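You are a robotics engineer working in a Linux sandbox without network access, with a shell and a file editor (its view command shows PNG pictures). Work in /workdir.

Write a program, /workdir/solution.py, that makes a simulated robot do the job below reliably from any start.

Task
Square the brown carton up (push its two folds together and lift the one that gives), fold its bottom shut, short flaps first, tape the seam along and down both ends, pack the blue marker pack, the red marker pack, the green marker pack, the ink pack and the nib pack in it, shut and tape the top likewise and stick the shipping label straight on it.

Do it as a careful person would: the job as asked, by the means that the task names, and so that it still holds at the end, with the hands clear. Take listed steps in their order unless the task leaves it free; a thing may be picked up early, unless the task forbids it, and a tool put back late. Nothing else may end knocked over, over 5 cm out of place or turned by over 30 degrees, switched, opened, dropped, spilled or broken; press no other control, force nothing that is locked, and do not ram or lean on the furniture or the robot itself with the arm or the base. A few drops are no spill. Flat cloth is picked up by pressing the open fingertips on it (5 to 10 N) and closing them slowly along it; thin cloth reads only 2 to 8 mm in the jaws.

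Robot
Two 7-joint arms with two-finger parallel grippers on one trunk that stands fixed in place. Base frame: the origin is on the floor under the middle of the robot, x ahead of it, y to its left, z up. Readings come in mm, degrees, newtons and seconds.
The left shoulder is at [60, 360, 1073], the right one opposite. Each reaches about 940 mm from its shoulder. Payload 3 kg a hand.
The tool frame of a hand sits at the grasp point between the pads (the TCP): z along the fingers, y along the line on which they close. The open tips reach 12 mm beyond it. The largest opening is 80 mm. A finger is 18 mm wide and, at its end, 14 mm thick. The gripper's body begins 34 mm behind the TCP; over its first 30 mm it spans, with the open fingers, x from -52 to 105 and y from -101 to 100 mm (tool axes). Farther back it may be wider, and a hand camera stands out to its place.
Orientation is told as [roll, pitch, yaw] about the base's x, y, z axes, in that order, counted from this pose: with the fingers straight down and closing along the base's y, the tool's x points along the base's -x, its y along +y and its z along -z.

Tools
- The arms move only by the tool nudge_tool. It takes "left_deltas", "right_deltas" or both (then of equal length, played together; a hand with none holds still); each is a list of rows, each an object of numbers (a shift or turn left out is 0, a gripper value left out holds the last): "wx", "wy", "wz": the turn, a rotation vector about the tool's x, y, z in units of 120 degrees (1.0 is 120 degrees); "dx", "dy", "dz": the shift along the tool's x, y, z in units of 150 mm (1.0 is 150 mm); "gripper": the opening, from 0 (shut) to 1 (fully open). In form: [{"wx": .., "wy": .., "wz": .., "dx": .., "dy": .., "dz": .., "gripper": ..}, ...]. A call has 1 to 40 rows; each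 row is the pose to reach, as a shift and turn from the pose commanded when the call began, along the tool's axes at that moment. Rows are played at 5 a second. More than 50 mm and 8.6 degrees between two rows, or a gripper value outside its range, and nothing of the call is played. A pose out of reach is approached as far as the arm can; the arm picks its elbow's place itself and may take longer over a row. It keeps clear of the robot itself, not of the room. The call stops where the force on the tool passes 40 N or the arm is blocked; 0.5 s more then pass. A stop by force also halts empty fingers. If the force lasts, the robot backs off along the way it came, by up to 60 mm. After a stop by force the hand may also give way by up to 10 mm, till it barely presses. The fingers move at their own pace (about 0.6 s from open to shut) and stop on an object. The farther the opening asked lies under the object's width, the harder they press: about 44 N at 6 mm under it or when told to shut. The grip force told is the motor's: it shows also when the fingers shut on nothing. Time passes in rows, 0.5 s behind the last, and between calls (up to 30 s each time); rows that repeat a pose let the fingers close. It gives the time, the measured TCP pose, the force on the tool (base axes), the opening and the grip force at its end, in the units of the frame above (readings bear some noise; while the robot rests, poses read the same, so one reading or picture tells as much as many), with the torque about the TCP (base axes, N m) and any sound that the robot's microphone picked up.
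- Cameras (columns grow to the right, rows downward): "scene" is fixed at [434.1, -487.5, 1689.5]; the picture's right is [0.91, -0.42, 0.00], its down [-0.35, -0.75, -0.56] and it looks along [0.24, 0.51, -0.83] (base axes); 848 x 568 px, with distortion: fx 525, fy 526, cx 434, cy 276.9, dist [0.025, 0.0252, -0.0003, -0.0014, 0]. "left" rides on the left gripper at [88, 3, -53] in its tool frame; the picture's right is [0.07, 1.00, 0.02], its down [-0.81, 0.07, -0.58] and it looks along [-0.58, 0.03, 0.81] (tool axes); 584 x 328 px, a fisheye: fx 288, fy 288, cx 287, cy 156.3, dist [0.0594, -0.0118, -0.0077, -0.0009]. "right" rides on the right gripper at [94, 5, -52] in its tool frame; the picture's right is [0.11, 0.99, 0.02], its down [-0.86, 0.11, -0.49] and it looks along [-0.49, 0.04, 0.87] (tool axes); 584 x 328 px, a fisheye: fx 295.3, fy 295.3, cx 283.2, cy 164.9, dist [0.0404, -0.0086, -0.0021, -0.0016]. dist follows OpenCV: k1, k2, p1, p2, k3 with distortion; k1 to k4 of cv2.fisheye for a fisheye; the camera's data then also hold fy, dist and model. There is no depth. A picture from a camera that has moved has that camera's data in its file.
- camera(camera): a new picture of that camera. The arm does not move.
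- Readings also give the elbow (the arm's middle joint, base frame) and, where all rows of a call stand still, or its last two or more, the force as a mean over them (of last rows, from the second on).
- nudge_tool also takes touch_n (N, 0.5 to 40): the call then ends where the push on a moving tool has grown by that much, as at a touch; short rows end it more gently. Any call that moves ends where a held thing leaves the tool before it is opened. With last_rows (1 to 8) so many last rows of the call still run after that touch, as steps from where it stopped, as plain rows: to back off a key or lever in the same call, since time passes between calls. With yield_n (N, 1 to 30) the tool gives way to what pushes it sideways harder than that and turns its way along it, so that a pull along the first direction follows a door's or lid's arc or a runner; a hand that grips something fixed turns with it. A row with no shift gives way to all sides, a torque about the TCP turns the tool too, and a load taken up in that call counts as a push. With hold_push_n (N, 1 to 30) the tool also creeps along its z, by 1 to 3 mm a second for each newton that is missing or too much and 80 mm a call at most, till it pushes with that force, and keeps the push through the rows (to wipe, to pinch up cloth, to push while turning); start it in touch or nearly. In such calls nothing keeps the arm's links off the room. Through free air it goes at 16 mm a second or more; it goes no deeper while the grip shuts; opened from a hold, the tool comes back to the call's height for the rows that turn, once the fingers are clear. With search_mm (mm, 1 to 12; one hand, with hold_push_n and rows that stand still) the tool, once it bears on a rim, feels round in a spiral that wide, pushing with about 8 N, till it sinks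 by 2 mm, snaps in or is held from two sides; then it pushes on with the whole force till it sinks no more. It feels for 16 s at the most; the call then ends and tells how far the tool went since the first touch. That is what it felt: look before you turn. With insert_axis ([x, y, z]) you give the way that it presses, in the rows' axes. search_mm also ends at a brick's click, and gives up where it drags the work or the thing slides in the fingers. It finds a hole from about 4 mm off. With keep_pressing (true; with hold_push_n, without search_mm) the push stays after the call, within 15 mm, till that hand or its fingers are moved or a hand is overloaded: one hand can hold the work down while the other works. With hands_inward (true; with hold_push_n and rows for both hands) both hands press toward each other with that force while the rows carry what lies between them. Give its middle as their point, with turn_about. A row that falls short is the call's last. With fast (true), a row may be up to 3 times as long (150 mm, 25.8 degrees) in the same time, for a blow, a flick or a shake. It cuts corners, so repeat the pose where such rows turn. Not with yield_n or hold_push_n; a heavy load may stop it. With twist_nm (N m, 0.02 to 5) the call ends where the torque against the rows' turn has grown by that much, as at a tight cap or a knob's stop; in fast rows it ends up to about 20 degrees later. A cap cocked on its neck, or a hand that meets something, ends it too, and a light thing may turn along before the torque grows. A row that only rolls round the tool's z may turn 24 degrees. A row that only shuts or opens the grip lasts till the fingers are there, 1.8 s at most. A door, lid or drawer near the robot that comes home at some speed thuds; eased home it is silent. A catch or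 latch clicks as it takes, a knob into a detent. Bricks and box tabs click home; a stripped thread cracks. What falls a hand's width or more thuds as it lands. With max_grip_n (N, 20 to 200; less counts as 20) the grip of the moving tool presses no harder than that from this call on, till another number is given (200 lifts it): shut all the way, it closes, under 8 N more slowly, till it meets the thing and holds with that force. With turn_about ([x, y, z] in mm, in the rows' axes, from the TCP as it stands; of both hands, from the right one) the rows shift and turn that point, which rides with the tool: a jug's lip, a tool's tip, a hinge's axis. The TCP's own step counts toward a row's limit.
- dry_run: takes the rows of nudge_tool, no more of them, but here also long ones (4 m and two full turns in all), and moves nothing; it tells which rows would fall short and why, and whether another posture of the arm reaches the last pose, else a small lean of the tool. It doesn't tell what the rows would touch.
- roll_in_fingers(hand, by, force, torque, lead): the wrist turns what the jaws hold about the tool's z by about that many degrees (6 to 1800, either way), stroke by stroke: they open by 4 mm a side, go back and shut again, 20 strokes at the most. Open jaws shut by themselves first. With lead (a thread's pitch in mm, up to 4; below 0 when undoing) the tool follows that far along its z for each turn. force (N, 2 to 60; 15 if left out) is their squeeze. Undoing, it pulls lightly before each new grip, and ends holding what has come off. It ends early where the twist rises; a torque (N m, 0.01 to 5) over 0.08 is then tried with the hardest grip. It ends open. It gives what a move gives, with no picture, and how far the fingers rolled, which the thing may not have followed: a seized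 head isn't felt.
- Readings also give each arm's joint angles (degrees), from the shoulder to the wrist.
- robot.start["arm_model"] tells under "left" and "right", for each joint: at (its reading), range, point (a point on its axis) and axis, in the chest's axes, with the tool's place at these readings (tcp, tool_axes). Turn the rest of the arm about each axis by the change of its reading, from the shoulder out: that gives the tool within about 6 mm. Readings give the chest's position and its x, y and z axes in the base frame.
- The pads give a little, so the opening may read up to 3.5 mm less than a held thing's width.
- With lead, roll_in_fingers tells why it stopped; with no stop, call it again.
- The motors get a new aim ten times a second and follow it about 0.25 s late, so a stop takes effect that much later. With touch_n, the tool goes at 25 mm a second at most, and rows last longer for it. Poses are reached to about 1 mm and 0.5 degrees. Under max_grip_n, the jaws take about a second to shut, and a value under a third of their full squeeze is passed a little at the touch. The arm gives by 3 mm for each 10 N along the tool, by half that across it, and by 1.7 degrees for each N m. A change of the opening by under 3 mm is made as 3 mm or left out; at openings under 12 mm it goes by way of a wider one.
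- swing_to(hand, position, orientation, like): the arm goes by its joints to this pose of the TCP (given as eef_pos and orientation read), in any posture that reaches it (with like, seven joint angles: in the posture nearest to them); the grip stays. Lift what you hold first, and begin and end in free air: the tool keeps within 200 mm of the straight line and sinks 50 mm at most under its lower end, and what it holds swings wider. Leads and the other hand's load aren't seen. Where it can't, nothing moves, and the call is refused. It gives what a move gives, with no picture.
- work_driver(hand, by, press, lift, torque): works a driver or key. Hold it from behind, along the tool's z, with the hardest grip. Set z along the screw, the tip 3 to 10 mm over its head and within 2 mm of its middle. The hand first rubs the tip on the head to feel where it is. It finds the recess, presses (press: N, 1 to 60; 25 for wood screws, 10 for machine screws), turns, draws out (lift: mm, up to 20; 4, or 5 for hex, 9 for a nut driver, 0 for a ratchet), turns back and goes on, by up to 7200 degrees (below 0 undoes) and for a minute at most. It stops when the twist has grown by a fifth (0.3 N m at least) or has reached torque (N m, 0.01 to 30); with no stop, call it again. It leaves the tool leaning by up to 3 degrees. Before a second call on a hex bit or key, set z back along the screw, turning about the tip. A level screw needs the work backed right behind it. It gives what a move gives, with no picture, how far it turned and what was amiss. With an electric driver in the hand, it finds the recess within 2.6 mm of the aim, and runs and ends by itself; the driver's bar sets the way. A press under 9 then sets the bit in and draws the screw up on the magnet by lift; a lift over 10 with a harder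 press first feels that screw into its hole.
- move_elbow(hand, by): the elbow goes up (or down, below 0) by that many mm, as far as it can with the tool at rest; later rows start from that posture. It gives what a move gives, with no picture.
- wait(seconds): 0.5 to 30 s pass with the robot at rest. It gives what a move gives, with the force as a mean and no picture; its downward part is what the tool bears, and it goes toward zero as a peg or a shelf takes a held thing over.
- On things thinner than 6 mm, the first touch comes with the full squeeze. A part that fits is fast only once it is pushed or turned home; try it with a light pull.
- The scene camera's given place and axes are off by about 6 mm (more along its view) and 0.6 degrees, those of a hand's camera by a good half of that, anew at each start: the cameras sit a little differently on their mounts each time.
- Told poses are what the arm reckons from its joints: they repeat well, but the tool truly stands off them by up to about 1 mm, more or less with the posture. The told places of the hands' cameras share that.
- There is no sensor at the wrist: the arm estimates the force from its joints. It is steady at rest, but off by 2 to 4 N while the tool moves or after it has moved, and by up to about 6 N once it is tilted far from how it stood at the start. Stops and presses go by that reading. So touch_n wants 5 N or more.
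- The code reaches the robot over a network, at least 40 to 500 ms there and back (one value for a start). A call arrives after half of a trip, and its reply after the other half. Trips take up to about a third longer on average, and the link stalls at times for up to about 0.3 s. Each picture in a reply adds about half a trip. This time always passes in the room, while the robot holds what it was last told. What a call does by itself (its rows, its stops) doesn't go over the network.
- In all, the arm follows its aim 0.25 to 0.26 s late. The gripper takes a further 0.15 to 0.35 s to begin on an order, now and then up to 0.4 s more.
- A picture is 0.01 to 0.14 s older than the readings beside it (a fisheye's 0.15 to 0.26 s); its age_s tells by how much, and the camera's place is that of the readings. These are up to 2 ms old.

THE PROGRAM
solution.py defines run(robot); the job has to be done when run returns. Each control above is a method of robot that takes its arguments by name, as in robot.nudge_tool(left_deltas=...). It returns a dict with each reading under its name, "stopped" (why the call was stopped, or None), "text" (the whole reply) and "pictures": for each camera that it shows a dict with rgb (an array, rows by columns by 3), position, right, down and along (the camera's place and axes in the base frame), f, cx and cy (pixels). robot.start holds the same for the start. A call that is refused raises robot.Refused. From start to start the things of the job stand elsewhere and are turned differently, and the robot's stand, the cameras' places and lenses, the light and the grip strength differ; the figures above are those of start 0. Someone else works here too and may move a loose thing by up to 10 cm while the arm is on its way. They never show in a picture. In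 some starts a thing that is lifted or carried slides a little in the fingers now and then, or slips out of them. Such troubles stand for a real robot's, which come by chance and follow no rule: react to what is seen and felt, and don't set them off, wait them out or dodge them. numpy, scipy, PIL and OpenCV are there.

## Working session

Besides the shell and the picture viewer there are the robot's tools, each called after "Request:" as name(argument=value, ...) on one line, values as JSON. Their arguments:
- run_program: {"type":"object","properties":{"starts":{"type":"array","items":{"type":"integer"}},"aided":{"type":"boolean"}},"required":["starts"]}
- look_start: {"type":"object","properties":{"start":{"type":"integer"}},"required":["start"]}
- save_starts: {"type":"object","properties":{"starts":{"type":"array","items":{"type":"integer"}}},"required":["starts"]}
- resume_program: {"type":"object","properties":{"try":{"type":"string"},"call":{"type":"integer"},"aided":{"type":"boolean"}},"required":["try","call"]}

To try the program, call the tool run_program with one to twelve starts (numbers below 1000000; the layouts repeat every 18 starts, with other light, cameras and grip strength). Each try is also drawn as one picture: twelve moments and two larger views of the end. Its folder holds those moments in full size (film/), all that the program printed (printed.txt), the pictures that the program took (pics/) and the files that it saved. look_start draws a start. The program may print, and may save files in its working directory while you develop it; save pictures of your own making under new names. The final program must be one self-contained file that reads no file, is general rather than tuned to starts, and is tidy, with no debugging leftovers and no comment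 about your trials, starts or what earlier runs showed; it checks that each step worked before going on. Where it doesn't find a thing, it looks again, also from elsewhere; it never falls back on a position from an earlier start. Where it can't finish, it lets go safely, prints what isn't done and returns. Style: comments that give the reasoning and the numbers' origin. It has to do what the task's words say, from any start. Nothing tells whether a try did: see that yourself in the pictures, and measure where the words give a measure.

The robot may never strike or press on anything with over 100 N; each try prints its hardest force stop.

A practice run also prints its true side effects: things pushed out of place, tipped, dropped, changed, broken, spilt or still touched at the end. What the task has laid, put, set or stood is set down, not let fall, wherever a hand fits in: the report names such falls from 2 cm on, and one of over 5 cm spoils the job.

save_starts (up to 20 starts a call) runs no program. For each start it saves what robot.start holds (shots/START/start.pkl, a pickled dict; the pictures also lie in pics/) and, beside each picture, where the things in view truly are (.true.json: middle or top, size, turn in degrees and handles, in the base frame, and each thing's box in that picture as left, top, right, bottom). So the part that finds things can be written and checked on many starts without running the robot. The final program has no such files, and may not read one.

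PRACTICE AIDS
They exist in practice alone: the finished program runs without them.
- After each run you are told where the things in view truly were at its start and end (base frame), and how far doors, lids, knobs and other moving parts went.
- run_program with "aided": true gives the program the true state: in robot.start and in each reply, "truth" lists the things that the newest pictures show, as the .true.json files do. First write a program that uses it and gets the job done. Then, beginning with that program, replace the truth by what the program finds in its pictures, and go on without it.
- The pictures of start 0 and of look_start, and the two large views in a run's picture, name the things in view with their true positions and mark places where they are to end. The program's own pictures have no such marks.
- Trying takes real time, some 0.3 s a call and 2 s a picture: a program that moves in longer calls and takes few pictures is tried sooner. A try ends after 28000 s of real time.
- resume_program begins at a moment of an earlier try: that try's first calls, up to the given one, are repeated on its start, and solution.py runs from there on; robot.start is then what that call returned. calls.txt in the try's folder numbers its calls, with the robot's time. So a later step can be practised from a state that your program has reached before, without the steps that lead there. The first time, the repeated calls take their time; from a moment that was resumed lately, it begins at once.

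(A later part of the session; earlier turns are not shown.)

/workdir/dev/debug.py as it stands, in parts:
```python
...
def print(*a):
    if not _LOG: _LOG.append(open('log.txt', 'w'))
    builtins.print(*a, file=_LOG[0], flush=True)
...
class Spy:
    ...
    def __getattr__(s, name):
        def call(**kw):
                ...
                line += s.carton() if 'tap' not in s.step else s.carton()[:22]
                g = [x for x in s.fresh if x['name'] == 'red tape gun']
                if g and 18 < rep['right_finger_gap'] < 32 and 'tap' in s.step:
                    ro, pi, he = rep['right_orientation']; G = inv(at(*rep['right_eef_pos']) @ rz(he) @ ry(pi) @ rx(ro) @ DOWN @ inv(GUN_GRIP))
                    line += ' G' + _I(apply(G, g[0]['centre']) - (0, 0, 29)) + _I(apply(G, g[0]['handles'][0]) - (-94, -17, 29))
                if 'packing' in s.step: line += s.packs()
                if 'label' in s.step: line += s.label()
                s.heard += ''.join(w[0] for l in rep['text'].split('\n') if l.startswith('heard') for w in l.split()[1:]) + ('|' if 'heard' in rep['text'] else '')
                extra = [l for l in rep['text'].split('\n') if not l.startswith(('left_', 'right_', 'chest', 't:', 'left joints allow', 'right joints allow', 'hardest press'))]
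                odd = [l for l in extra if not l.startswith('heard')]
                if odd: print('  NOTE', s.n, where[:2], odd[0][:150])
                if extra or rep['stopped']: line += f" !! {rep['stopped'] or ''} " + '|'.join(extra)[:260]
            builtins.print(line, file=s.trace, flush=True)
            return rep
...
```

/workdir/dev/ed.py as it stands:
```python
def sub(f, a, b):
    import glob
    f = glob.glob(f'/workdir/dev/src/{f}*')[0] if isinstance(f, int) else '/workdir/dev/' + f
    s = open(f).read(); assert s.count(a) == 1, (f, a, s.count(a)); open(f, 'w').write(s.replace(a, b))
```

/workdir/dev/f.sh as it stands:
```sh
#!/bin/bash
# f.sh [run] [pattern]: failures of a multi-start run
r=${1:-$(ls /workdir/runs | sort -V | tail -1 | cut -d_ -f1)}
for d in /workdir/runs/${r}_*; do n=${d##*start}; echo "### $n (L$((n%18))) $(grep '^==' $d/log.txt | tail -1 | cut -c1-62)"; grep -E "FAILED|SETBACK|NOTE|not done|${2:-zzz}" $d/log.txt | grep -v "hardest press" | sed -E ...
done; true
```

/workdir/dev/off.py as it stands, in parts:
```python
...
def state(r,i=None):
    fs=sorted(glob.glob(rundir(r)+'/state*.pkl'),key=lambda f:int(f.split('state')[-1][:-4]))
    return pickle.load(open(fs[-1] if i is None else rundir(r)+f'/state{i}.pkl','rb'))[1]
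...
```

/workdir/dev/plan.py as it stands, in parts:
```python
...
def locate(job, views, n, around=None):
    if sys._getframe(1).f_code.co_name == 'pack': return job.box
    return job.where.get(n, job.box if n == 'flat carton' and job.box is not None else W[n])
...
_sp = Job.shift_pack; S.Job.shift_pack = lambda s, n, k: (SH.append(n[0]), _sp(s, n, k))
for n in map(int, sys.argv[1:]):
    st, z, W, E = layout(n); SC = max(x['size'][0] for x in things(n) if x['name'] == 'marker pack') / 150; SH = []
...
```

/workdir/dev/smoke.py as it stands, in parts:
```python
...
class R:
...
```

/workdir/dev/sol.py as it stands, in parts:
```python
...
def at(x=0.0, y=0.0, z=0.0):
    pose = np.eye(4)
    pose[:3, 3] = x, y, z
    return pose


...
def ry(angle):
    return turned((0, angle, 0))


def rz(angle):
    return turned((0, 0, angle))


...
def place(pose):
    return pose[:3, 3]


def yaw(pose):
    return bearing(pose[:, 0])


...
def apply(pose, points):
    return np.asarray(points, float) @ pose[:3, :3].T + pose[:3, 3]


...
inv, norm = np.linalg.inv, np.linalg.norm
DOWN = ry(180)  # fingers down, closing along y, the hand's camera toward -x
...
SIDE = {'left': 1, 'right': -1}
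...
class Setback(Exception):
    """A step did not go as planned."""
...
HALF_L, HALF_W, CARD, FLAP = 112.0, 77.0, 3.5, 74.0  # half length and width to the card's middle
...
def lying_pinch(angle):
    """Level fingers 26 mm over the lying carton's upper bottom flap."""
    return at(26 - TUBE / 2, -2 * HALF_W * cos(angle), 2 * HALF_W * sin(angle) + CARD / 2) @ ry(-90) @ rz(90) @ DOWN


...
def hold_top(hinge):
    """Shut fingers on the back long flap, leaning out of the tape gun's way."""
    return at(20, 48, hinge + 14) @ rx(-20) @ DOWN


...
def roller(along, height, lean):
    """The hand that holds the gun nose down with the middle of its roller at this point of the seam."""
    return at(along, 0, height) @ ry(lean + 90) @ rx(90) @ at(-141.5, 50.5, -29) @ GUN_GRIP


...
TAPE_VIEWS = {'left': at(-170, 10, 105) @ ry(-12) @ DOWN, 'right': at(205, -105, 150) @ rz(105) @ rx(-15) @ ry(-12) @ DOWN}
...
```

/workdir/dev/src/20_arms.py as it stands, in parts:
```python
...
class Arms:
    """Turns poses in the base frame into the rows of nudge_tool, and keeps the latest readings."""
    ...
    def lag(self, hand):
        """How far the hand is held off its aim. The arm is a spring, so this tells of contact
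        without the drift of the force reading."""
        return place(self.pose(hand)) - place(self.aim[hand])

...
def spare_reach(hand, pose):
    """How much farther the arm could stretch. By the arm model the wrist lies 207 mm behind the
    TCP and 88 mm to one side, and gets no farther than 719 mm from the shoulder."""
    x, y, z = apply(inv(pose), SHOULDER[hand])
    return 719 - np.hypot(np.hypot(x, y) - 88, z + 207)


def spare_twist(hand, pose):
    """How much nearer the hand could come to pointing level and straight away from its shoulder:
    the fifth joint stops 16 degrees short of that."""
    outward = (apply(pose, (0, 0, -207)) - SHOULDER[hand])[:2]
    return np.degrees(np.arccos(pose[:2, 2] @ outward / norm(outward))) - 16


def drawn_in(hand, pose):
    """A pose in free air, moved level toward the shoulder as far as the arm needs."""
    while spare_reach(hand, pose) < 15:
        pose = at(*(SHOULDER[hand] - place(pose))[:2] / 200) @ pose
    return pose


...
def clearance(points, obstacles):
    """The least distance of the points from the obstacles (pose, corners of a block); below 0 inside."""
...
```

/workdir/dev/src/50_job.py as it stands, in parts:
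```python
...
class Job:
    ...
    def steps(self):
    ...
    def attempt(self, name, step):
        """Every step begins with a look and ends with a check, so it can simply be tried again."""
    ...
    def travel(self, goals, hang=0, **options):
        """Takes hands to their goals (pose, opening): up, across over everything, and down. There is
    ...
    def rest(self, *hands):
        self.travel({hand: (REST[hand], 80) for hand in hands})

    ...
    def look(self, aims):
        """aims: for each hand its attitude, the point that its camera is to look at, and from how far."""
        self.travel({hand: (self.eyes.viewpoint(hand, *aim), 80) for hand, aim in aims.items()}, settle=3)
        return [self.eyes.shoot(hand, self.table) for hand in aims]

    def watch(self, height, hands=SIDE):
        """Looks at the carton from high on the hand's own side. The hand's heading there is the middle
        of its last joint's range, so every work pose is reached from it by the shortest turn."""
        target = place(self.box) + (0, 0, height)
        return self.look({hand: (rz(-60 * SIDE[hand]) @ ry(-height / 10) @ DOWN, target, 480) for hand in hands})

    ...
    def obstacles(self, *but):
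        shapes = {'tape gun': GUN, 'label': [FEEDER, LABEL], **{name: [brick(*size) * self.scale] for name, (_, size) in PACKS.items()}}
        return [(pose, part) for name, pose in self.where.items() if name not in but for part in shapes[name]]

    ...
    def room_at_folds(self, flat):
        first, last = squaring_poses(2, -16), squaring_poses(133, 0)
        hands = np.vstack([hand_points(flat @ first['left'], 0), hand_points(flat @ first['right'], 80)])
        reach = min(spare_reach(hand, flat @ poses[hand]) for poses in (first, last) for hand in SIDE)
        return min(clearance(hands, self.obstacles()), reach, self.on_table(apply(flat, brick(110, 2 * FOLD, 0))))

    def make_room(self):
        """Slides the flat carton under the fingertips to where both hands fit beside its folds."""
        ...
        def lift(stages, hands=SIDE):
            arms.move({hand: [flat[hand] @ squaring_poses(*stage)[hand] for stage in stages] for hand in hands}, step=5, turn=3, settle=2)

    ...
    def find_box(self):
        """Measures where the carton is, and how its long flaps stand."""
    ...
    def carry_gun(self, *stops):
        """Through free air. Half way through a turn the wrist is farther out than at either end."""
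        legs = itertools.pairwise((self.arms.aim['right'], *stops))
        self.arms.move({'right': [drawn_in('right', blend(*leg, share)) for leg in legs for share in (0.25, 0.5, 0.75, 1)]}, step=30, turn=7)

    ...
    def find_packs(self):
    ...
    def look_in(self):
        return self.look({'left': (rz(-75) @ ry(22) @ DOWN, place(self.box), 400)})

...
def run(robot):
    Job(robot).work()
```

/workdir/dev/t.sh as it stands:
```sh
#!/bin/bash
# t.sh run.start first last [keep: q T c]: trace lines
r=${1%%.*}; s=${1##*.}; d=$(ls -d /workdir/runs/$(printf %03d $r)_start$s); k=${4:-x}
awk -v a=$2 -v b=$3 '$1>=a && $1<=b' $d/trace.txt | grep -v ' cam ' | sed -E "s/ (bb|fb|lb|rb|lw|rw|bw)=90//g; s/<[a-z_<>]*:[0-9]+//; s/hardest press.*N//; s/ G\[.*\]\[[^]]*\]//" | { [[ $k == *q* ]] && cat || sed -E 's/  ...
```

```bash
cd /workdir/dev; python3 - <<'E'
from ed import sub
sub(50, '''        if match < 0.35:
            raise Setback(f'the {name} is not to be seen')''', '''        if match < 0.35 or colour == 'white' and contrast < 1.35:  # the corner of a larger white thing gives 1.1
            raise Setback(f'the {name} is not to be seen')''')
sub(50, '''        middle = np.mean([place(self.where[name]) for name in names], axis=0)
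        views = [view for heading in (-90, -20) for view in self.look({'left': (rz(heading) @ ry(10) @ DOWN, middle * (0.92, 1, 1), 360)})]
        try:
            self.where.update({name: self.locate(views, name) for name in names})
        except Setback:
            views += self.look_in() + self.watch(0, ['left'])
            self.where.update({name: self.locate(views, name) for name in names})
''', '''        for _ in range(3):
            before = np.array([place(self.where[name]) for name in names])
            views = self.look_twice(before.mean(0) * (0.92, 1, 1), 360)
            try:
                self.where.update({name: self.locate(views, name) for name in names})
            except Setback:
                views += self.look_in() + self.look_twice((700, 380, self.table), 500) + self.watch(0)
                self.rest('right')
                self.where.update({name: self.locate(views, name) for name in names})
            if np.allclose(before, [place(self.where[name]) for name in names], atol=60):
                return

    def look_twice(self, target, distance):
        return [view for heading in (-90, -20) for view in self.look({'left': (rz(heading) @ ry(10) @ DOWN, target, distance)})]
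''')
sub(50, '''    def find_packs(self):
''', '''    def find_packs(self):
        """Looks where they were, and farther round if one is missing. A pack that has moved gets a second look."""
''')
sub(50, "any(self.attempt(*steps[0]) for _ in range(3))", "any(self.attempt(*steps[0]) for _ in range(5))")
sub(50, '''        short = max(norm(self.arms.lag(hand)) for hand in strokes)
''', '''        lags = [norm(self.arms.lag(hand)) for hand in strokes]  # a free flap holds its hand off by 2 to 4 mm
''')
sub(50, '''        if short > 7:
            raise Setback('a short flap jammed')''', '''        if min(lags) < 1.2 or max(lags) > 7:
            self.find_box()
            raise Setback('a short flap was missed or has jammed')''')
sub(50, '''        lift([(2, 26)])
''', '''        lift([(2, 26)])
        if min(norm(arms.lag(hand)) for hand in SIDE) < 4:
            raise Setback('the fingers missed the folds')
''')
sub(50, '''        return min(clearance(hands, self.obstacles()), reach, self.on_table''', '''        twist = spare_twist('right', flat @ lying_pinch(77)) - 8  # the carton may turn by 8 degrees as it opens
        return min(clearance(hands, self.obstacles()), reach, twist, self.on_table''')
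sub(50, "for turn in (-14, -7, 0, 7, 14)), key=merit)", "for turn in range(-28, 15, 7)), key=merit)")
sub(50, '''clearance(apply(box, hands), obstacles)] + [spare_reach(hand, box @ pose) / 2 for hand, pose in needs]''',
 '''clearance(apply(box, hands), obstacles)]
            margins += [min(spare_reach(hand, box @ pose) / 2, 2 * spare_twist(hand, box @ pose)) for hand, pose in needs]''')
sub(50, "needs = [('right', roller(HALF_L + 40, self.hinge - 55, 0)), ('left', hold_top(self.hinge))]",
 "needs = [('right', roller(HALF_L + 40, self.hinge - 55, 0)), ('right', roller(-HALF_L - 40, self.hinge - 40, -50)),\n                 ('left', hold_top(self.hinge))]")
sub(50, '''        self.carry_gun(clear)
        self.rest('left')''', '''        with contextlib.suppress(Setback):  # the taping may have ended at a joint's stop
            self.carry_gun(clear)
        self.rest('left')''')
E
python3 build.py >/dev/null; python3 smoke.py | tail -2; timeout 550 python3 plan.py 3 4 8 9 10 11 12 13 14 15 16 17 24 2>&1 | cut -c1-250
```

```text
                                        ~~~~~^^^^
TypeError: Job.locate.<locals>.<lambda>() missing 1 required positional argument: 'heading'
squaring the carton up: the fingers missed the folds
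squaring the carton up: the fingers missed the folds
squaring the carton up: the fingers missed the folds
squaring the carton up: the fingers missed the folds
squaring the carton up: the fingers missed the folds
not done: squaring the carton up, standing the carton up, folding the short bottom flaps, folding the long bottom flaps, turning the bottom seam to the robot, taping the bottom, tipping the carton, standing the carton on its bottom, folding the long 
3 edge 565,3 box [710. 110.] shifts  slid 0 REACH {} NEAR {}
squaring the carton up: the fingers missed the folds
squaring the carton up: the fingers missed the folds
squaring the carton up: the fingers missed the folds
squaring the carton up: the fingers missed the folds
squaring the carton up: the fingers missed the folds
not done: squaring the carton up, standing the carton up, folding the short bottom flaps, folding the long bottom flaps, turning the bottom seam to the robot, taping the bottom, tipping the carton, standing the carton on its bottom, folding the long 
4 edge 491,-4 box [678. -23.] shifts  slid 0 REACH {} NEAR {}
squaring the carton up: the fingers missed the folds
squaring the carton up: the fingers missed the folds
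squaring the carton up: the fingers missed the folds
squaring the carton up: the fingers missed the folds
squaring the carton up: the fingers missed the folds
not done: squaring the carton up, standing the carton up, folding the short bottom flaps, folding the long bottom flaps, turning the bottom seam to the robot, taping the bottom, tipping the carton, standing the carton on its bottom, folding the long 
8 edge 535,6 box [702. 130.] shifts  slid 0 REACH {} NEAR {}
squaring the carton up: the fingers missed the folds
squaring the carton up: the fingers missed the folds
squaring the carton up: the fingers missed the folds
squaring the carton up: the fingers missed the folds
squaring the carton up: the fingers missed the folds
not done: squaring the carton up, standing the carton up, folding the short bottom flaps, folding the long bottom flaps, turning the bottom seam to the robot, taping the bottom, tipping the carton, standing the carton on its bottom, folding the long 
9 edge 587,-6 box [690.  26.] shifts  slid 0 REACH {} NEAR {}
squaring the carton up: the fingers missed the folds
squaring the carton up: the fingers missed the folds
squaring the carton up: the fingers missed the folds
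squaring the carton up: the fingers missed the folds
squaring the carton up: the fingers missed the folds
not done: squaring the carton up, standing the carton up, folding the short bottom flaps, folding the long bottom flaps, turning the bottom seam to the robot, taping the bottom, tipping the carton, standing the carton on its bottom, folding the long 
10 edge 565,-3 box [681.  78.] shifts  slid 0 REACH {} NEAR {}
squaring the carton up: the fingers missed the folds
squaring the carton up: the fingers missed the folds
squaring the carton up: the fingers missed the folds
squaring the carton up: the fingers missed the folds
squaring the carton up: the fingers missed the folds
not done: squaring the carton up, standing the carton up, folding the short bottom flaps, folding the long bottom flaps, turning the bottom seam to the robot, taping the bottom, tipping the carton, standing the carton on its bottom, folding the long 
11 edge 513,5 box [700.  86.] shifts  slid 0 REACH {} NEAR {}
squaring the carton up: the fingers missed the folds
squaring the carton up: the fingers missed the folds
squaring the carton up: the fingers missed the folds
squaring the carton up: the fingers missed the folds
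squaring the carton up: the fingers missed the folds
not done: squaring the carton up, standing the carton up, folding the short bottom flaps, folding the long bottom flaps, turning the bottom seam to the robot, taping the bottom, tipping the carton, standing the carton on its bottom, folding the long 
12 edge 513,1 box [646.  78.] shifts  slid 0 REACH {} NEAR {}
squaring the carton up: the fingers missed the folds
squaring the carton up: the fingers missed the folds
squaring the carton up: the fingers missed the folds
squaring the carton up: the fingers missed the folds
squaring the carton up: the fingers missed the folds
not done: squaring the carton up, standing the carton up, folding the short bottom flaps, folding the long bottom flaps, turning the bottom seam to the robot, taping the bottom, tipping the carton, standing the carton on its bottom, folding the long 
13 edge 539,1 box [649.  43.] shifts  slid 0 REACH {} NEAR {}
squaring the carton up: the fingers missed the folds
squaring the carton up: the fingers missed the folds
squaring the carton up: the fingers missed the folds
squaring the carton up: the fingers missed the folds
squaring the carton up: the fingers missed the folds
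not done: squaring the carton up, standing the carton up, folding the short bottom flaps, folding the long bottom flaps, turning the bottom seam to the robot, taping the bottom, tipping the carton, standing the carton on its bottom, folding the long 
14 edge 446,9 box [674.  14.] shifts  slid 0 REACH {} NEAR {}
squaring the carton up: the fingers missed the folds
squaring the carton up: the fingers missed the folds
squaring the carton up: the fingers missed the folds
squaring the carton up: the fingers missed the folds
squaring the carton up: the fingers missed the folds
not done: squaring the carton up, standing the carton up, folding the short bottom flaps, folding the long bottom flaps, turning the bottom seam to the robot, taping the bottom, tipping the carton, standing the carton on its bottom, folding the long 
15 edge 475,0 box [612. -84.] shifts  slid 0 REACH {} NEAR {}
squaring the carton up: the fingers missed the folds
squaring the carton up: the fingers missed the folds
squaring the carton up: the fingers missed the folds
squaring the carton up: the fingers missed the folds
squaring the carton up: the fingers missed the folds
not done: squaring the carton up, standing the carton up, folding the short bottom flaps, folding the long bottom flaps, turning the bottom seam to the robot, taping the bottom, tipping the carton, standing the carton on its bottom, folding the long 
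16 edge 533,-1 box [663.  16.] shifts  slid 0 REACH {} NEAR {}
squaring the carton up: the fingers missed the folds
squaring the carton up: the fingers missed the folds
squaring the carton up: the fingers missed the folds
squaring the carton up: the fingers missed the folds
squaring the carton up: the fingers missed the folds
not done: squaring the carton up, standing the carton up, folding the short bottom flaps, folding the long bottom flaps, turning the bottom seam to the robot, taping the bottom, tipping the carton, standing the carton on its bottom, folding the long 
17 edge 517,-7 box [610. -75.] shifts  slid 0 REACH {} NEAR {}
squaring the carton up: the fingers missed the folds
squaring the carton up: the fingers missed the folds
squaring the carton up: the fingers missed the folds
squaring the carton up: the fingers missed the folds
squaring the carton up: the fingers missed the folds
not done: squaring the carton up, standing the carton up, folding the short bottom flaps, folding the long bottom flaps, turning the bottom seam to the robot, taping the bottom, tipping the carton, standing the carton on its bottom, folding the long 
24 edge 501,1 box [613.  -7.] shifts  slid 0 REACH {} NEAR {}
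```

```bash
cd /workdir/dev; python3 - <<'E'
from off import *
for r in ('79.108','79.121','79.111','77.105'):
    st=state(r,1); j=Job.__new__(Job); j.__dict__.update(st['job'])
    class A:
        aim={'left':at(),'right':at()}
        def __getattr__(s,n): return lambda *a,**k: None
    j.arms=A(); j.travel=j.confirm=lambda *a,**k: None
    for k in range(3):
        print(r,place(j.box)[:2].round(),round(yaw(j.box)),round(j.room_at_folds(j.box),1),round(spare_twist('right', j.box @ lying_pinch(77))))
        if j.room_at_folds(j.box)>10-3*k: break
        t=time.time(); j.make_room()
print(time.time()-t)
E
```

```text
79.108 [703.  60.] 28 -20.2 -12
79.108 [683.  80.] 0 18.0 36
79.121 [689.  34.] 19 -22.6 2
79.121 [649.  44.] -2 18.6 40
79.111 [731. 111.] 12 -7.0 17
79.111 [711. 111.] 5 17.3 29
77.105 [ 673. -105.] 1 -23.3 19
77.105 [613. -85.] -6 18.9 39
1.486104965209961
```

```bash
cd /workdir/dev; grep -n 'search' smoke.py | cut -c1-200; python3 - <<'E'
import re
s=open('plan.py').read()
s=s.replace("for n in map(int, sys.argv[1:]):","S.Arms.lag = lambda s, h: np.array([0, 5., 0])\nfor n in map(int, sys.argv[1:]):")
open('plan.py','w').write(s)
E
tail -12 smoke.py | cut -c1-220
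```

```text
29:def search(*a):
33:S.search = search; S.Arms.press = lambda s, h, d, k, m: s.move({h: at(z=-10) @ s.aim[h]}); S.Job.meet_end = lambda s, e, *a: e * 115
    def swing_to(s, hand, position, orientation, like):
        P = at(*position); P[:3, :3] = Rotation.from_euler('xyz', orientation, degrees=True).as_matrix(); s.put(hand, P @ DOWN); s.r[hand + '_joint angles'] = like; return dict(s.r)
    def camera(s, camera): return dict(s.r)
S.fit = lambda v, c, shape, g, sp: (shape(*g), (g, 0.9))[1]; S.MATCH = 0
S.mount_errors = lambda *a: {h: at() for h in S.SIDE}; S.near_edge = lambda *a: J['edge']; S.bare_places = lambda *a: 0; S.showing = lambda *a: -1
def search(*a):
    n = sys._getframe(1).f_locals['name']; job = sys._getframe(1).f_locals['self']; f = sys._getframe(2)
    P = job.box if 'pack' in (f.f_code.co_name, f.f_back.f_code.co_name) else job.where.get(n, J['where'].get(n, job.box if job.box is not None else J['box']))
    return (*place(P)[:2], S.yaw(P))
S.search = search; S.Arms.press = lambda s, h, d, k, m: s.move({h: at(z=-10) @ s.aim[h]}); S.Job.meet_end = lambda s, e, *a: e * 115
S.run(R())
if os.path.exists('log.txt') and hasattr(S, 'Spy'): os.system("grep -A12 -E 'FAILED|SETBACK|== end' log.txt | cut -c1-200 | head -30")
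```

```bash
cd /workdir/dev; python3 - <<'E'
s=open('smoke.py').read()
s=s.replace("return (*place(P)[:2], S.yaw(P))","return (2, *place(P)[:2], S.yaw(P))").replace("S.run(R())","S.Arms.lag = lambda s, h: S.np.array([0, 5., 0])\nS.run(R())")
open('smoke.py','w').write(s)
E
python3 smoke.py | tail -2; nproc; for n in "3 4 8" "9 10 11" "12 13 14" "15 16 17 24"; do timeout 550 python3 plan.py $n 2>&1 | grep edge | cut -c1-250 & done; wait
```

```text
== end call=590 t=0 real=13
2
3 edge 565,3 box [690.  60.] shifts i slid 1 REACH {'r:travel780<tape_seam': -3, 'r:travel770<tumble': 6} NEAR {'l:square_up934': -1, 'r:grip_gun1086': 3, 'r:grip_gun1087': 3, 'r:slide_gun1094': 3, 'r:let_go792<slide_gun': 3}
4 edge 491,-4 box [650. -70.] shifts in slid 0 REACH {} NEAR {'l:square_up934': 0, 'l:pick1309': 4}
8 edge 535,6 box [680.  60.] shifts in slid 0 REACH {'r:travel780<tape_seam': 12, 'l:pick1309': 10, 'l:pick1310': 10, 'l:pick1312': 12} NEAR {'l:pick1309': 4}
12 edge 513,1 box [670.  30.] shifts n slid 0 REACH {} NEAR {}
13 edge 539,1 box [680.  40.] shifts bni slid 1 REACH {'r:carry_gun1118': 4, 'l:pick1309': 10, 'l:pick1310': 10} NEAR {'r:grip_gun1086': 3, 'r:grip_gun1087': 3, 'r:slide_gun1094': 3, 'r:let_go792<slide_gun': 3, 'l:pick1309': 4}
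14 edge 446,9 box [650. -30.] shifts in slid 0 REACH {} NEAR {}
9 edge 587,-6 box [700. -40.] shifts in slid 1 REACH {'r:stand986': 7, 'r:stand988': 10, 'r:travel780<tape_seam': 12, 'l:pick1309': 10, 'l:pick1310': 10, 'l:pick1312': 12} NEAR {'l:square_up934': 1}
10 edge 565,-3 box [700.  20.] shifts gin slid 1 REACH {'r:travel780<tape_seam': 5, 'r:travel770<tumble': 10, 'l:pick1309': 11, 'l:pick1310': 11} NEAR {'l:square_up934': -1}
11 edge 513,5 box [670.  20.] shifts  slid 0 REACH {} NEAR {'l:square_up934': -3}
15 edge 475,0 box [640. -90.] shifts in slid 0 REACH {} NEAR {'l:pick1309': 4}
16 edge 533,-1 box [680. -30.] shifts in slid 0 REACH {} NEAR {'l:square_up934': 5}
17 edge 517,-7 box [650. -90.] shifts in slid 0 REACH {} NEAR {'l:square_up934': -3}
24 edge 501,1 box [660. -40.] shifts in slid 0 REACH {'l:pick1309': 11, 'l:pick1310': 11} NEAR {'l:square_up934': 0}
```

```bash
cd /workdir/dev; python3 - <<'E'
from ed import sub
sub(50, "self.travel({hand: (lid @ pose, 80) for hand, pose in TAPE_VIEWS.items()}, settle=3)", "self.travel({hand: (drawn_in(hand, lid @ pose), 80) for hand, pose in TAPE_VIEWS.items()}, settle=3)")
E
python3 build.py; python3 smoke.py | tail -2
```

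```text
== end call=590 t=0 real=13
```

Request:
run_program(starts=[130,135,137,138,142,143], aided=true)

```text
start 130: the program ran to its end; ended at 1452 s after 688 calls; force stops 0; side effects: none; picture: runs/084_start130/film.png
truly, at the start (base frame, mm): brown carton middle [697.0, 52.0, 742.0], turned -89.0 degrees; marker pack middle [607.0, 320.0, 751.0], turned -87.0 degrees; brown carton inside top [652.0, 51.0, 818.0], turned -89.0 degrees; marker pack middle [704.0, 295.0, 751.0], turned -83.0 degrees; marker pack middle [810.0, 298.0, 751.0], turned -82.0 degrees; ink pack middle [891.0, 334.0, 760.0], turned -71.0 degrees; nib pack middle [883.0, 190.0, 760.0], turned -96.0 degrees; shipping label middle [764.0, -461.0, 815.0], turned -95.0 degrees; brown carton back bottom flap middle [611.0, -100.0, 751.0], turned to 0.0 degrees (shut 90.0, open 0.0); brown carton back wall middle [700.0, -98.0, 751.0], turned to 178.0 degrees (shut 90.0, open 0.0); red tape gun middle [710.0, -317.0, 769.0], turned 1.0 degrees; brown carton back top flap middle [789.0, -96.0, 751.0], turned to 0.0 degrees (shut 90.0, open 0.0); brown carton front bottom flap middle [608.0, 50.0, 742.0], turned to 0.0 degrees (shut 90.0, open 0.0); brown carton left bottom flap middle [611.0, 85.0, 748.0], turned to 0.0 degrees (shut 90.0, open 0.0); brown carton left wall middle [696.0, 87.0, 748.0], turned to 2.0 degrees (shut 90.0, open 0.0); brown carton front top flap middle [786.0, 53.0, 742.0], turned to 0.0 degrees (shut 90.0, open 0.0)
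truly, at the end (base frame, mm): brown carton middle [651.0, -132.0, 792.0], turned 164.0 degrees; shipping label middle [426.0, -368.0, 1034.0], turned -135.0 degrees; red tape gun middle [711.0, -317.0, 769.0], turned 1.0 degrees; brown carton front top flap middle [661.0, -95.0, 843.0], turned to 90.2 degrees (shut 90.0, open 0.0)
truly, parts that move: brown carton back bottom flap turns from 90 (shut) to 0 (open) degrees: 0 at the start, -2.4 to 90.2 on the way, 90 at the end; brown carton back wall turns from 90 (shut) to 0 (open) degrees: 178 at the start, 45 to 178 on the way, 90.1 at the end; brown carton back top flap turns from 90 (shut) to 0 (open) degrees: 0 at the start, -104.8 to 90.3 on the way, 90.2 at the end; brown carton front bottom flap turns from 90 (shut) to 0 (open) degrees: 0 at the start, -1 to 90 on the way, 90 at the end; brown carton left bottom flap turns from 90 (shut) to 0 (open) degrees: 0 at the start, 0 to 109.3 on the way, 89.7 at the end; brown carton left wall turns from 90 (shut) to 0 (open) degrees: 2 at the start, 2 to 135 on the way, 89.9 at the end; brown carton front top flap turns from 90 (shut) to 0 (open) degrees: 0 at the start, -101.4 to 90.3 on the way, 90.2 at the end; brown carton left top flap turns from 90 (shut) to 0 (open) degrees: 0 at the start, -5.8 to 102.8 on the way, 89.9 at the end

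start 135: the program ran to its end; ended at 413 s after 240 calls; force stops 0; side effects: none; picture: runs/084_start135/film.png
truly, at the start (base frame, mm): brown carton middle [740.0, 90.0, 752.0], turned -98.0 degrees; marker pack middle [784.0, 337.0, 761.0], turned 95.0 degrees; brown carton inside top [696.0, 96.0, 828.0], turned -98.0 degrees; marker pack middle [607.0, 333.0, 761.0], turned 88.0 degrees; marker pack middle [702.0, 336.0, 761.0], turned -83.0 degrees; ink pack middle [881.0, 258.0, 770.0], turned -89.0 degrees; nib pack middle [921.0, 356.0, 770.0], turned -112.0 degrees; shipping label middle [777.0, -445.0, 825.0], turned -103.0 degrees; brown carton right bottom flap middle [631.0, -82.0, 754.0], turned to -0.0 degrees (shut 90.0, open 0.0); brown carton back bottom flap middle [632.0, -46.0, 761.0], turned to 0.0 degrees (shut 90.0, open 0.0); brown carton back wall middle [720.0, -58.0, 761.0], turned to 178.0 degrees (shut 90.0, open 0.0); red tape gun middle [739.0, -280.0, 779.0], turned 22.0 degrees; brown carton left bottom flap middle [660.0, 136.0, 758.0], turned to 0.0 degrees (shut 90.0, open 0.0); brown carton front bottom flap middle [652.0, 102.0, 752.0], turned to 0.0 degrees (shut 90.0, open 0.0); brown carton back top flap middle [808.0, -70.0, 761.0], turned to 0.0 degrees (shut 90.0, open 0.0); brown carton left wall middle [745.0, 125.0, 758.0], turned to 2.0 degrees (shut 90.0, open 0.0)
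truly, at the end (base frame, mm): brown carton middle [659.0, -91.0, 876.0], turned -15.0 degrees; marker pack middle [784.0, 337.0, 761.0], turned 95.0 degrees; marker pack middle [607.0, 333.0, 761.0], turned 88.0 degrees; marker pack middle [702.0, 336.0, 761.0], turned -83.0 degrees; ink pack middle [881.0, 258.0, 770.0], turned -89.0 degrees; nib pack middle [921.0, 356.0, 770.0], turned -112.0 degrees; shipping label middle [777.0, -445.0, 825.0], turned -103.0 degrees; brown carton front bottom flap middle [666.0, -66.0, 956.0], turned to 41.0 degrees (shut 90.0, open 0.0)
truly, parts that move: brown carton right bottom flap turns from 90 (shut) to 0 (open) degrees: -0 at the start, -0 to 109.2 on the way, 86 at the end; brown carton back bottom flap turns from 90 (shut) to 0 (open) degrees: 0 at the start, -2.3 to 82.7 on the way, 32.6 at the end; brown carton back wall turns from 90 (shut) to 0 (open) degrees: 178 at the start, 45 to 178 on the way, 90.8 at the end; brown carton left bottom flap turns from 90 (shut) to 0 (open) degrees: 0 at the start, 0 to 107.5 on the way, 86.8 at the end; brown carton front bottom flap turns from 90 (shut) to 0 (open) degrees: 0 at the start, -1.2 to 84.2 on the way, 41 at the end; brown carton back top flap turns from 90 (shut) to 0 (open) degrees: 0 at the start, 0 to 1.9 on the way, 1.3 at the end; brown carton left wall turns from 90 (shut) to 0 (open) degrees: 2 at the start, 2 to 135 on the way, 89.2 at the end; brown carton left top flap turns from 90 (shut) to 0 (open) degrees: 0 at the start, 0 to 0 on the way, 0 at the end

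start 137: the program ran to its end; ended at 1244 s after 619 calls; force stops 1, the hardest at 40 N; side effects: none; picture: runs/084_start137/film.png
truly, at the start (base frame, mm): brown carton middle [721.0, 151.0, 737.0], turned -91.0 degrees; marker pack middle [566.0, 394.0, 747.0], turned -75.0 degrees; brown carton inside top [676.0, 152.0, 814.0], turned -91.0 degrees; marker pack middle [656.0, 381.0, 747.0], turned -65.0 degrees; marker pack middle [742.0, 391.0, 747.0], turned -65.0 degrees; ink pack middle [817.0, 465.0, 756.0], turned -73.0 degrees; nib pack middle [842.0, 364.0, 756.0], turned -78.0 degrees; shipping label middle [829.0, -339.0, 811.0], turned -86.0 degrees; brown carton back bottom flap middle [629.0, 3.0, 746.0], turned to 0.0 degrees (shut 90.0, open 0.0); red tape gun middle [719.0, -207.0, 765.0], turned 5.0 degrees; brown carton back wall middle [717.0, 1.0, 746.0], turned to 178.0 degrees (shut 90.0, open 0.0); brown carton back top flap middle [806.0, -1.0, 746.0], turned to 0.0 degrees (shut 90.0, open 0.0); brown carton left bottom flap middle [637.0, 188.0, 744.0], turned to 0.0 degrees (shut 90.0, open 0.0); brown carton front bottom flap middle [632.0, 153.0, 737.0], turned to 0.0 degrees (shut 90.0, open 0.0); brown carton left wall middle [722.0, 186.0, 744.0], turned to 2.0 degrees (shut 90.0, open 0.0); label feeder middle [855.0, -337.0, 773.0], turned -86.0 degrees
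truly, at the end (base frame, mm): brown carton middle [660.0, -51.0, 788.0], turned 165.0 degrees; shipping label middle [673.0, -11.0, 841.0], turned -105.0 degrees
truly, parts that move: brown carton back bottom flap turns from 90 (shut) to 0 (open) degrees: 0 at the start, -2.2 to 90.3 on the way, 90 at the end; brown carton back wall turns from 90 (shut) to 0 (open) degrees: 178 at the start, 45 to 178 on the way, 90.1 at the end; brown carton back top flap turns from 90 (shut) to 0 (open) degrees: 0 at the start, -102.9 to 90.3 on the way, 90.2 at the end; brown carton left bottom flap turns from 90 (shut) to 0 (open) degrees: 0 at the start, 0 to 107.4 on the way, 89.7 at the end; brown carton front bottom flap turns from 90 (shut) to 0 (open) degrees: 0 at the start, -1.6 to 90.3 on the way, 90 at the end; brown carton left wall turns from 90 (shut) to 0 (open) degrees: 2 at the start, 2 to 135 on the way, 89.9 at the end; brown carton left top flap turns from 90 (shut) to 0 (open) degrees: 0 at the start, -5.7 to 102.5 on the way, 89.9 at the end; brown carton front top flap turns from 90 (shut) to 0 (open) degrees: 0 at the start, -101.9 to 90.3 on the way, 90.2 at the end

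start 138: the program ran to its end; ended at 1204 s after 595 calls; force stops 0; side effects: none; picture: runs/084_start138/film.png
truly, at the start (base frame, mm): brown carton middle [661.0, 133.0, 746.0], turned -86.0 degrees; marker pack middle [753.0, 382.0, 756.0], turned 70.0 degrees; brown carton inside top [617.0, 130.0, 823.0], turned -86.0 degrees; marker pack middle [585.0, 426.0, 756.0], turned 69.0 degrees; marker pack middle [672.0, 425.0, 756.0], turned -99.0 degrees; ink pack middle [823.0, 225.0, 765.0], turned -84.0 degrees; nib pack middle [860.0, 462.0, 765.0], turned -77.0 degrees; shipping label middle [772.0, -357.0, 819.0], turned -113.0 degrees; brown carton back bottom flap middle [583.0, -23.0, 755.0], turned to 0.0 degrees (shut 90.0, open 0.0); brown carton right bottom flap middle [589.0, -57.0, 749.0], turned to -0.0 degrees (shut 90.0, open 0.0); brown carton back wall middle [672.0, -17.0, 755.0], turned to 178.0 degrees (shut 90.0, open 0.0); brown carton front bottom flap middle [573.0, 127.0, 746.0], turned to 0.0 degrees (shut 90.0, open 0.0); brown carton left bottom flap middle [574.0, 162.0, 753.0], turned to 0.0 degrees (shut 90.0, open 0.0); brown carton left wall middle [659.0, 168.0, 753.0], turned to 2.0 degrees (shut 90.0, open 0.0); brown carton back top flap middle [760.0, -11.0, 755.0], turned to 0.0 degrees (shut 90.0, open 0.0); red tape gun middle [711.0, -193.0, 773.0], turned 6.0 degrees
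truly, at the end (base frame, mm): brown carton middle [651.0, -39.0, 797.0], turned 165.0 degrees; shipping label middle [664.0, 1.0, 849.0], turned -105.0 degrees; brown carton right top flap middle [600.0, 54.0, 844.0], turned to 89.9 degrees (shut 90.0, open 0.0)
truly, parts that move: brown carton back bottom flap turns from 90 (shut) to 0 (open) degrees: 0 at the start, -2.3 to 90.3 on the way, 90 at the end; brown carton right bottom flap turns from 90 (shut) to 0 (open) degrees: -0 at the start, -0 to 107.8 on the way, 89.7 at the end; brown carton back wall turns from 90 (shut) to 0 (open) degrees: 178 at the start, 45 to 178 on the way, 90.1 at the end; brown carton front bottom flap turns from 90 (shut) to 0 (open) degrees: 0 at the start, -1.5 to 90.2 on the way, 90 at the end; brown carton left bottom flap turns from 90 (shut) to 0 (open) degrees: 0 at the start, 0 to 108.6 on the way, 89.7 at the end; brown carton left wall turns from 90 (shut) to 0 (open) degrees: 2 at the start, 2 to 135 on the way, 89.9 at the end; brown carton back top flap turns from 90 (shut) to 0 (open) degrees: 0 at the start, -105.2 to 90.3 on the way, 90.2 at the end; brown carton left top flap turns from 90 (shut) to 0 (open) degrees: 0 at the start, -5.8 to 102.1 on the way, 89.9 at the end

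start 142: the program ran to its end; ended at 1288 s after 674 calls; force stops 0; side effects: none; picture: runs/084_start142/film.png
truly, at the start (base frame, mm): brown carton middle [708.0, 71.0, 745.0], turned -94.0 degrees; marker pack middle [623.0, 334.0, 755.0], turned -76.0 degrees; brown carton inside top [663.0, 74.0, 822.0], turned -94.0 degrees; marker pack middle [702.0, 348.0, 755.0], turned -85.0 degrees; marker pack middle [805.0, 325.0, 755.0], turned -84.0 degrees; ink pack middle [871.0, 333.0, 764.0], turned -82.0 degrees; nib pack middle [890.0, 216.0, 764.0], turned -73.0 degrees; shipping label middle [793.0, -410.0, 819.0], turned -92.0 degrees; brown carton back bottom flap middle [609.0, -73.0, 754.0], turned to 0.0 degrees (shut 90.0, open 0.0); brown carton right bottom flap middle [611.0, -108.0, 748.0], turned to -0.0 degrees (shut 90.0, open 0.0); brown carton back wall middle [698.0, -79.0, 754.0], turned to 178.0 degrees (shut 90.0, open 0.0); brown carton right wall middle [696.0, -114.0, 748.0], turned to 2.0 degrees (shut 90.0, open 0.0); brown carton left bottom flap middle [625.0, 111.0, 752.0], turned to 0.0 degrees (shut 90.0, open 0.0); brown carton front bottom flap middle [619.0, 77.0, 745.0], turned to 0.0 degrees (shut 90.0, open 0.0); brown carton left wall middle [710.0, 106.0, 752.0], turned to 2.0 degrees (shut 90.0, open 0.0); red tape gun middle [702.0, -266.0, 773.0], turned 3.0 degrees
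truly, at the end (base frame, mm): brown carton middle [660.0, -102.0, 796.0], turned 164.0 degrees; shipping label middle [666.0, -59.0, 849.0], turned -105.0 degrees; red tape gun middle [701.0, -266.0, 773.0], turned 3.0 degrees
truly, parts that move: brown carton back bottom flap turns from 90 (shut) to 0 (open) degrees: 0 at the start, -2.2 to 90.3 on the way, 90 at the end; brown carton right bottom flap turns from 90 (shut) to 0 (open) degrees: -0 at the start, -0 to 107.6 on the way, 89.7 at the end; brown carton back wall turns from 90 (shut) to 0 (open) degrees: 178 at the start, 45 to 178 on the way, 90.2 at the end; brown carton right wall turns from 90 (shut) to 0 (open) degrees: 2 at the start, 2 to 135 on the way, 89.8 at the end; brown carton left bottom flap turns from 90 (shut) to 0 (open) degrees: 0 at the start, 0 to 107.9 on the way, 89.7 at the end; brown carton front bottom flap turns from 90 (shut) to 0 (open) degrees: 0 at the start, -0.9 to 90.2 on the way, 90 at the end; brown carton left wall turns from 90 (shut) to 0 (open) degrees: 2 at the start, 2 to 135 on the way, 89.9 at the end; brown carton left top flap turns from 90 (shut) to 0 (open) degrees: 0 at the start, -5.8 to 102 on the way, 89.9 at the end

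start 143: the program ran to its end; ended at 1292 s after 686 calls; force stops 2, the hardest at 40 N; side effects: none; picture: runs/084_start143/film.png
truly, at the start (base frame, mm): brown carton middle [703.0, -10.0, 743.0], turned -85.0 degrees; marker pack middle [619.0, 241.0, 753.0], turned -99.0 degrees; brown carton inside top [658.0, -14.0, 820.0], turned -85.0 degrees; marker pack middle [705.0, 218.0, 753.0], turned -98.0 degrees; marker pack middle [791.0, 224.0, 753.0], turned -91.0 degrees; ink pack middle [903.0, 302.0, 763.0], turned -102.0 degrees; nib pack middle [886.0, 149.0, 763.0], turned -87.0 degrees; shipping label middle [732.0, -498.0, 816.0], turned -97.0 degrees; brown carton back bottom flap middle [628.0, -167.0, 752.0], turned to 0.0 degrees (shut 90.0, open 0.0); brown carton right bottom flap middle [635.0, -202.0, 745.0], turned to -0.0 degrees (shut 90.0, open 0.0); red tape gun middle [668.0, -348.0, 770.0], turned 6.0 degrees; brown carton back wall middle [716.0, -159.0, 752.0], turned to 178.0 degrees (shut 90.0, open 0.0); brown carton front bottom flap middle [614.0, -18.0, 743.0], turned to 0.0 degrees (shut 90.0, open 0.0); brown carton left bottom flap middle [615.0, 17.0, 749.0], turned to 0.0 degrees (shut 90.0, open 0.0); brown carton left wall middle [699.0, 25.0, 749.0], turned to 2.0 degrees (shut 90.0, open 0.0); brown carton left top flap middle [784.0, 33.0, 749.0], turned to 0.0 degrees (shut 90.0, open 0.0)
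truly, at the end (base frame, mm): brown carton middle [629.0, -162.0, 793.0], turned 165.0 degrees; shipping label middle [633.0, -119.0, 846.0], turned -105.0 degrees; red tape gun middle [670.0, -348.0, 770.0], turned 6.0 degrees; brown carton front top flap middle [639.0, -125.0, 844.0], turned to 90.2 degrees (shut 90.0, open 0.0); brown carton right top flap middle [578.0, -69.0, 840.0], turned to 89.9 degrees (shut 90.0, open 0.0); label feeder middle [757.0, -501.0, 779.0], turned -97.0 degrees
truly, parts that move: brown carton back bottom flap turns from 90 (shut) to 0 (open) degrees: 0 at the start, -2.3 to 90.3 on the way, 90 at the end; brown carton right bottom flap turns from 90 (shut) to 0 (open) degrees: -0 at the start, -0 to 109.2 on the way, 89.7 at the end; brown carton back wall turns from 90 (shut) to 0 (open) degrees: 178 at the start, 45 to 178 on the way, 90.1 at the end; brown carton front bottom flap turns from 90 (shut) to 0 (open) degrees: 0 at the start, -1.5 to 90.2 on the way, 90 at the end; brown carton left bottom flap turns from 90 (shut) to 0 (open) degrees: 0 at the start, 0 to 107.3 on the way, 89.7 at the end; brown carton left wall turns from 90 (shut) to 0 (open) degrees: 2 at the start, 2 to 135 on the way, 89.9 at the end; brown carton left top flap turns from 90 (shut) to 0 (open) degrees: 0 at the start, -5.8 to 103.9 on the way, 89.9 at the end; brown carton right top flap turns from 90 (shut) to 0 (open) degrees: -0 at the start, -0 to 101.7 on the way, 89.9 at the end
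```

```bash
cd /workdir/dev; N=8 W=200 ./f.sh 084
```

```text
### 130 (L4) == end call=688 t=1452 real=1192 lab[-152,-365,294,-29,89,233,
  NOTE 261 ['pick:1309', 'stow:1354'] stopped in row 7 (left hand): the force on the tool changed by as much as was asked; the commanded pose now lies on the row's line, as far along as th
SETBACK 10 261 the arm stopped (stopped in row 7 (left hand): the force on the tool changed by as much as was asked; the commanded pose now lies on the row's line, as far along as the tool got)
SETBACK 21 628 the label is not on the carton
SETBACK 21 641 the label is not on the carton
SETBACK 21 654 the label is not on the carton
SETBACK 21 667 the label is not on the carton
SETBACK 21 680 the label is not on the carton
not done: pressing the label down
### 135 (L9) == end call=240 t=413 real=346 lab[208,-385,74,3,0,73,75] c=[6
  NOTE 159 ['carry_gun:1118', 'tape:1143'] stopped in row 17 (right hand): the held thing left the tool
SETBACK 6 159 the arm stopped (stopped in row 17 (right hand): the held thing left the tool)
SETBACK 6 177 the tape gun is not to be seen
SETBACK 6 195 the tape gun is not to be seen
SETBACK 6 213 the tape gun is not to be seen
SETBACK 6 231 the tape gun is not to be seen
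not done: taping the bottom
### 137 (L11) == end call=619 t=1244 real=1017 lab[3,-33,105,0,0,104,105] c=
  NOTE 561 ['take_label:1382', 'lay_label:1391'] stops so far: 1, the hardest at 40 N
SETBACK 20 561 the arm stopped (stopped in row 2 (right hand): the force on the tool passed its limit at 40 N (the readings are from after the stop))
  NOTE 562 ['let_go:792', 'back_off:756'] stops so far: 1, the hardest at 40 N
  NOTE 563 ['let_go:793', 'back_off:756'] stops so far: 1, the hardest at 40 N
  NOTE 564 ['travel:776', 'rest:783'] stops so far: 1, the hardest at 40 N
  NOTE 565 ['travel:780', 'rest:783'] stops so far: 1, the hardest at 40 N
  NOTE 566 ['let_go:792', 'back_off:756'] stops so far: 1, the hardest at 40 N
  NOTE 567 ['let_go:793', 'back_off:756'] stops so far: 1, the hardest at 40 N
### 138 (L12) == end call=595 t=1204 real=988 lab[3,-33,104,1,0,104,105] c=[
### 142 (L16) == end call=674 t=1288 real=1065 lab[-5,-33,105,1,0,104,105] c
  NOTE 409 ['pick:1312', 'shift_pack:1329'] stopped in row 5 (left hand): the held thing left the tool
SETBACK 14 409 the arm stopped (stopped in row 5 (left hand): the held thing left the tool)
SETBACK 14 454 the fingers missed the nib pack
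### 143 (L17) == end call=686 t=1292 real=1104 lab[-7,-33,104,0,0,104,104] c
  NOTE 106 ['fold_longs:1044', 'attempt:741'] stops so far: 1, the hardest at 40 N
SETBACK 4 106 the arm stopped (stopped in row 13 (left hand): the force on the tool passed its limit at 40 N (the readings are from after the stop))
  NOTE 107 ['back_off:755', 'attempt:747'] stops so far: 1, the hardest at 40 N
  NOTE 108 ['let_go:792', 'back_off:756'] left hand out of reach: row 1 (row 1: the arm can't take that pose from this posture; short by 0.0 mm and 3.0 degree
  NOTE 109 ['let_go:792', 'back_off:756'] stops so far: 1, the hardest at 40 N
  NOTE 110 ['let_go:793', 'back_off:756'] stops so far: 1, the hardest at 40 N
  NOTE 111 ['travel:770', 'rest:783'] stops so far: 1, the hardest at 40 N
  NOTE 112 ['travel:776', 'rest:783'] stops so far: 1, the hardest at 40 N
```

```bash
cd /workdir/dev; sed -i "s/'right joints allow', 'hardest press'))/'right joints allow', 'hardest press', 'stops so far'))/" debug.py; sed -i 's/grep -v "hardest press"/grep -vE "hardest press|stops so far"/' f.sh; ./f.sh 084 | sed -n '/### 143/,$p'; ./t.sh 84.135 146 160 qT | cut -c1-170; grep -E 'tape gun' ../runs/084_start135/log.txt | head -5; grep '^15[0-9] ' ../runs/084_start135/trace.txt | grep -oE '^[0-9]*|G\[.*\]\[[^]]*\]|heard.*' | tr '\n' ' '
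```

```text
### 143 (L17) == end call=686 t=1292 real=1104 lab[-7,-33,104,0,0,104,104] c
SETBACK 4 106 the arm stopped (stopped in row 13 (left hand): the force on the tool passed its limit at 40 N (the readings are from after the stop))
  NOTE 108 ['let_go:792', 'back_off:756'] left hand out of reach: row 1 (row 1: the arm can't take that pose from this posture; short by 0.0 mm and 3.0 degree
  NOTE 147 ['travel:770', 'look:799'] left hand out of reach: row 5 (row 5: joint 7 at its end (1 is at the shoulder); short by 10.0 mm and 1.0 degrees)
SETBACK 5 147 the arm stopped (out of reach)
SETBACK 21 653 the arm stopped (stopped in row 9 (right hand): the force on the tool passed its limit at 40 N (the readings are from after the stop))
146 grip_gun:1086 R[704,-313,47] e[0.4,-0.0,0.1] F[0,-1,1] g56.1 T[0.1,0.1,0.3] q[5,38,-1,110,7,25,-23]
147 grip_gun:1087 R[704,-313,47] e[0.3,0.1,0.1] F[0,-1,1] g21.8 T[0.0,-0.1,0.3] q[5,38,-1,110,7,25,-23]
148 slide_gun:1094 R[695,-299,47] e[-0.4,-0.1,-0.1] F[-1,-2,0] g21.8 T[0.1,-0.1,0.0] q[14,37,-8,112,10,24,-2]
149 let_go:792 R[695,-299,47] e[-0.4,-0.1,-0.1] F[-2,-1,0] g55.8 T[0.1,-0.3,0.0] q[14,37,-8,112,10,24,-2]
150 let_go:793 R[688,-300,97] e[-0.2,0.1,-0.1] F[0,-1,0] g55.8 T[0.0,0.0,0.1] q[15,30,-9,115,8,27,-1]
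151 travel:770 R[688,-300,324] e[-0.4,-0.3,0.7] F[0,-1,-1] g55.8 T[0.1,-0.1,0.2] q[16,10,-12,107,2,55,3]
152 travel:776 R[655,-300,324] swing e[0.3,0.2,-0.0] F[0,0,0] t1.1 q[17,4,-11,114,0,53,4]
153 travel:780 L[450,400,329] e[0.0,-0.4,-0.2] F[1,3,0] g79.9 T[-0.3,-0.1,-0.1] q[0,-28,-6,145,-3,62,-48] R[655,-300,181] e[-0.0,0.1,0.3] F[0,-1,1] g79.9 T[0.0,-0.1,0.1] 
155 grip_gun:1085 R[694,-299,81] e[-0.4,0.5,0.2] F[-1,1,1] g55.8 T[-0.0,-0.1,0.1] q[13,32,-7,114,7,26,-1]
156 grip_gun:1086 R[694,-299,31] e[-0.1,0.4,0.1] F[-1,0,0] g55.8 T[-0.0,0.0,0.2] q[12,39,-6,112,8,22,-1]
157 grip_gun:1087 R[694,-299,31] e[-0.2,0.4,-0.0] F[0,-1,0] g22.1 T[0.1,0.2,0.1] q[12,39,-6,112,8,22,-1]
158 take_gun:1113 R[580,-302,272] e[0.1,-0.0,0.5] F[0,-1,-5] g22.1 T[0.0,0.2,-0.0] q[10,30,-6,83,5,114,2]
159 carry_gun:1118 R[804,-230,314] e[-141.5,-18.5,19.3] F[-2,2,0] g0.0 T[-0.1,0.2,-0.1] q[3,12,-11,119,91,80,49]!! stopped in row 17 (right hand): the held thing left the
160 let_go:792 L[450,400,329] e[0.3,-0.5,0.3] F[-1,1,1] g79.9 T[-0.1,-0.1,-0.1] q[0,-28,-6,145,-3,62,-48]
  tape gun: [739,-281,22] m0.94 survey err [-0.4,-0.6,-0.3,-0.1]
  tape gun: [738,-281,22] m0.94 find_gun err [-1.0,-1.2,0.8,-0.5]
  tape gun: [737,-281,2] m0.94 find_gun err [-2.0,-0.7,0.8,-0.4]
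SETBACK 6 177 the tape gun is not to be seen
taping the bottom: the tape gun is not to be seen
150 151 152 153 154 155 156 157 G[1,0,-1][2,1,-1] 158 G[3,0,-2][4,0,-2] 159 heard: thud|stopped in row 17 (right hand): the held thing left the tool; the commanded pose is now the measured one 
```

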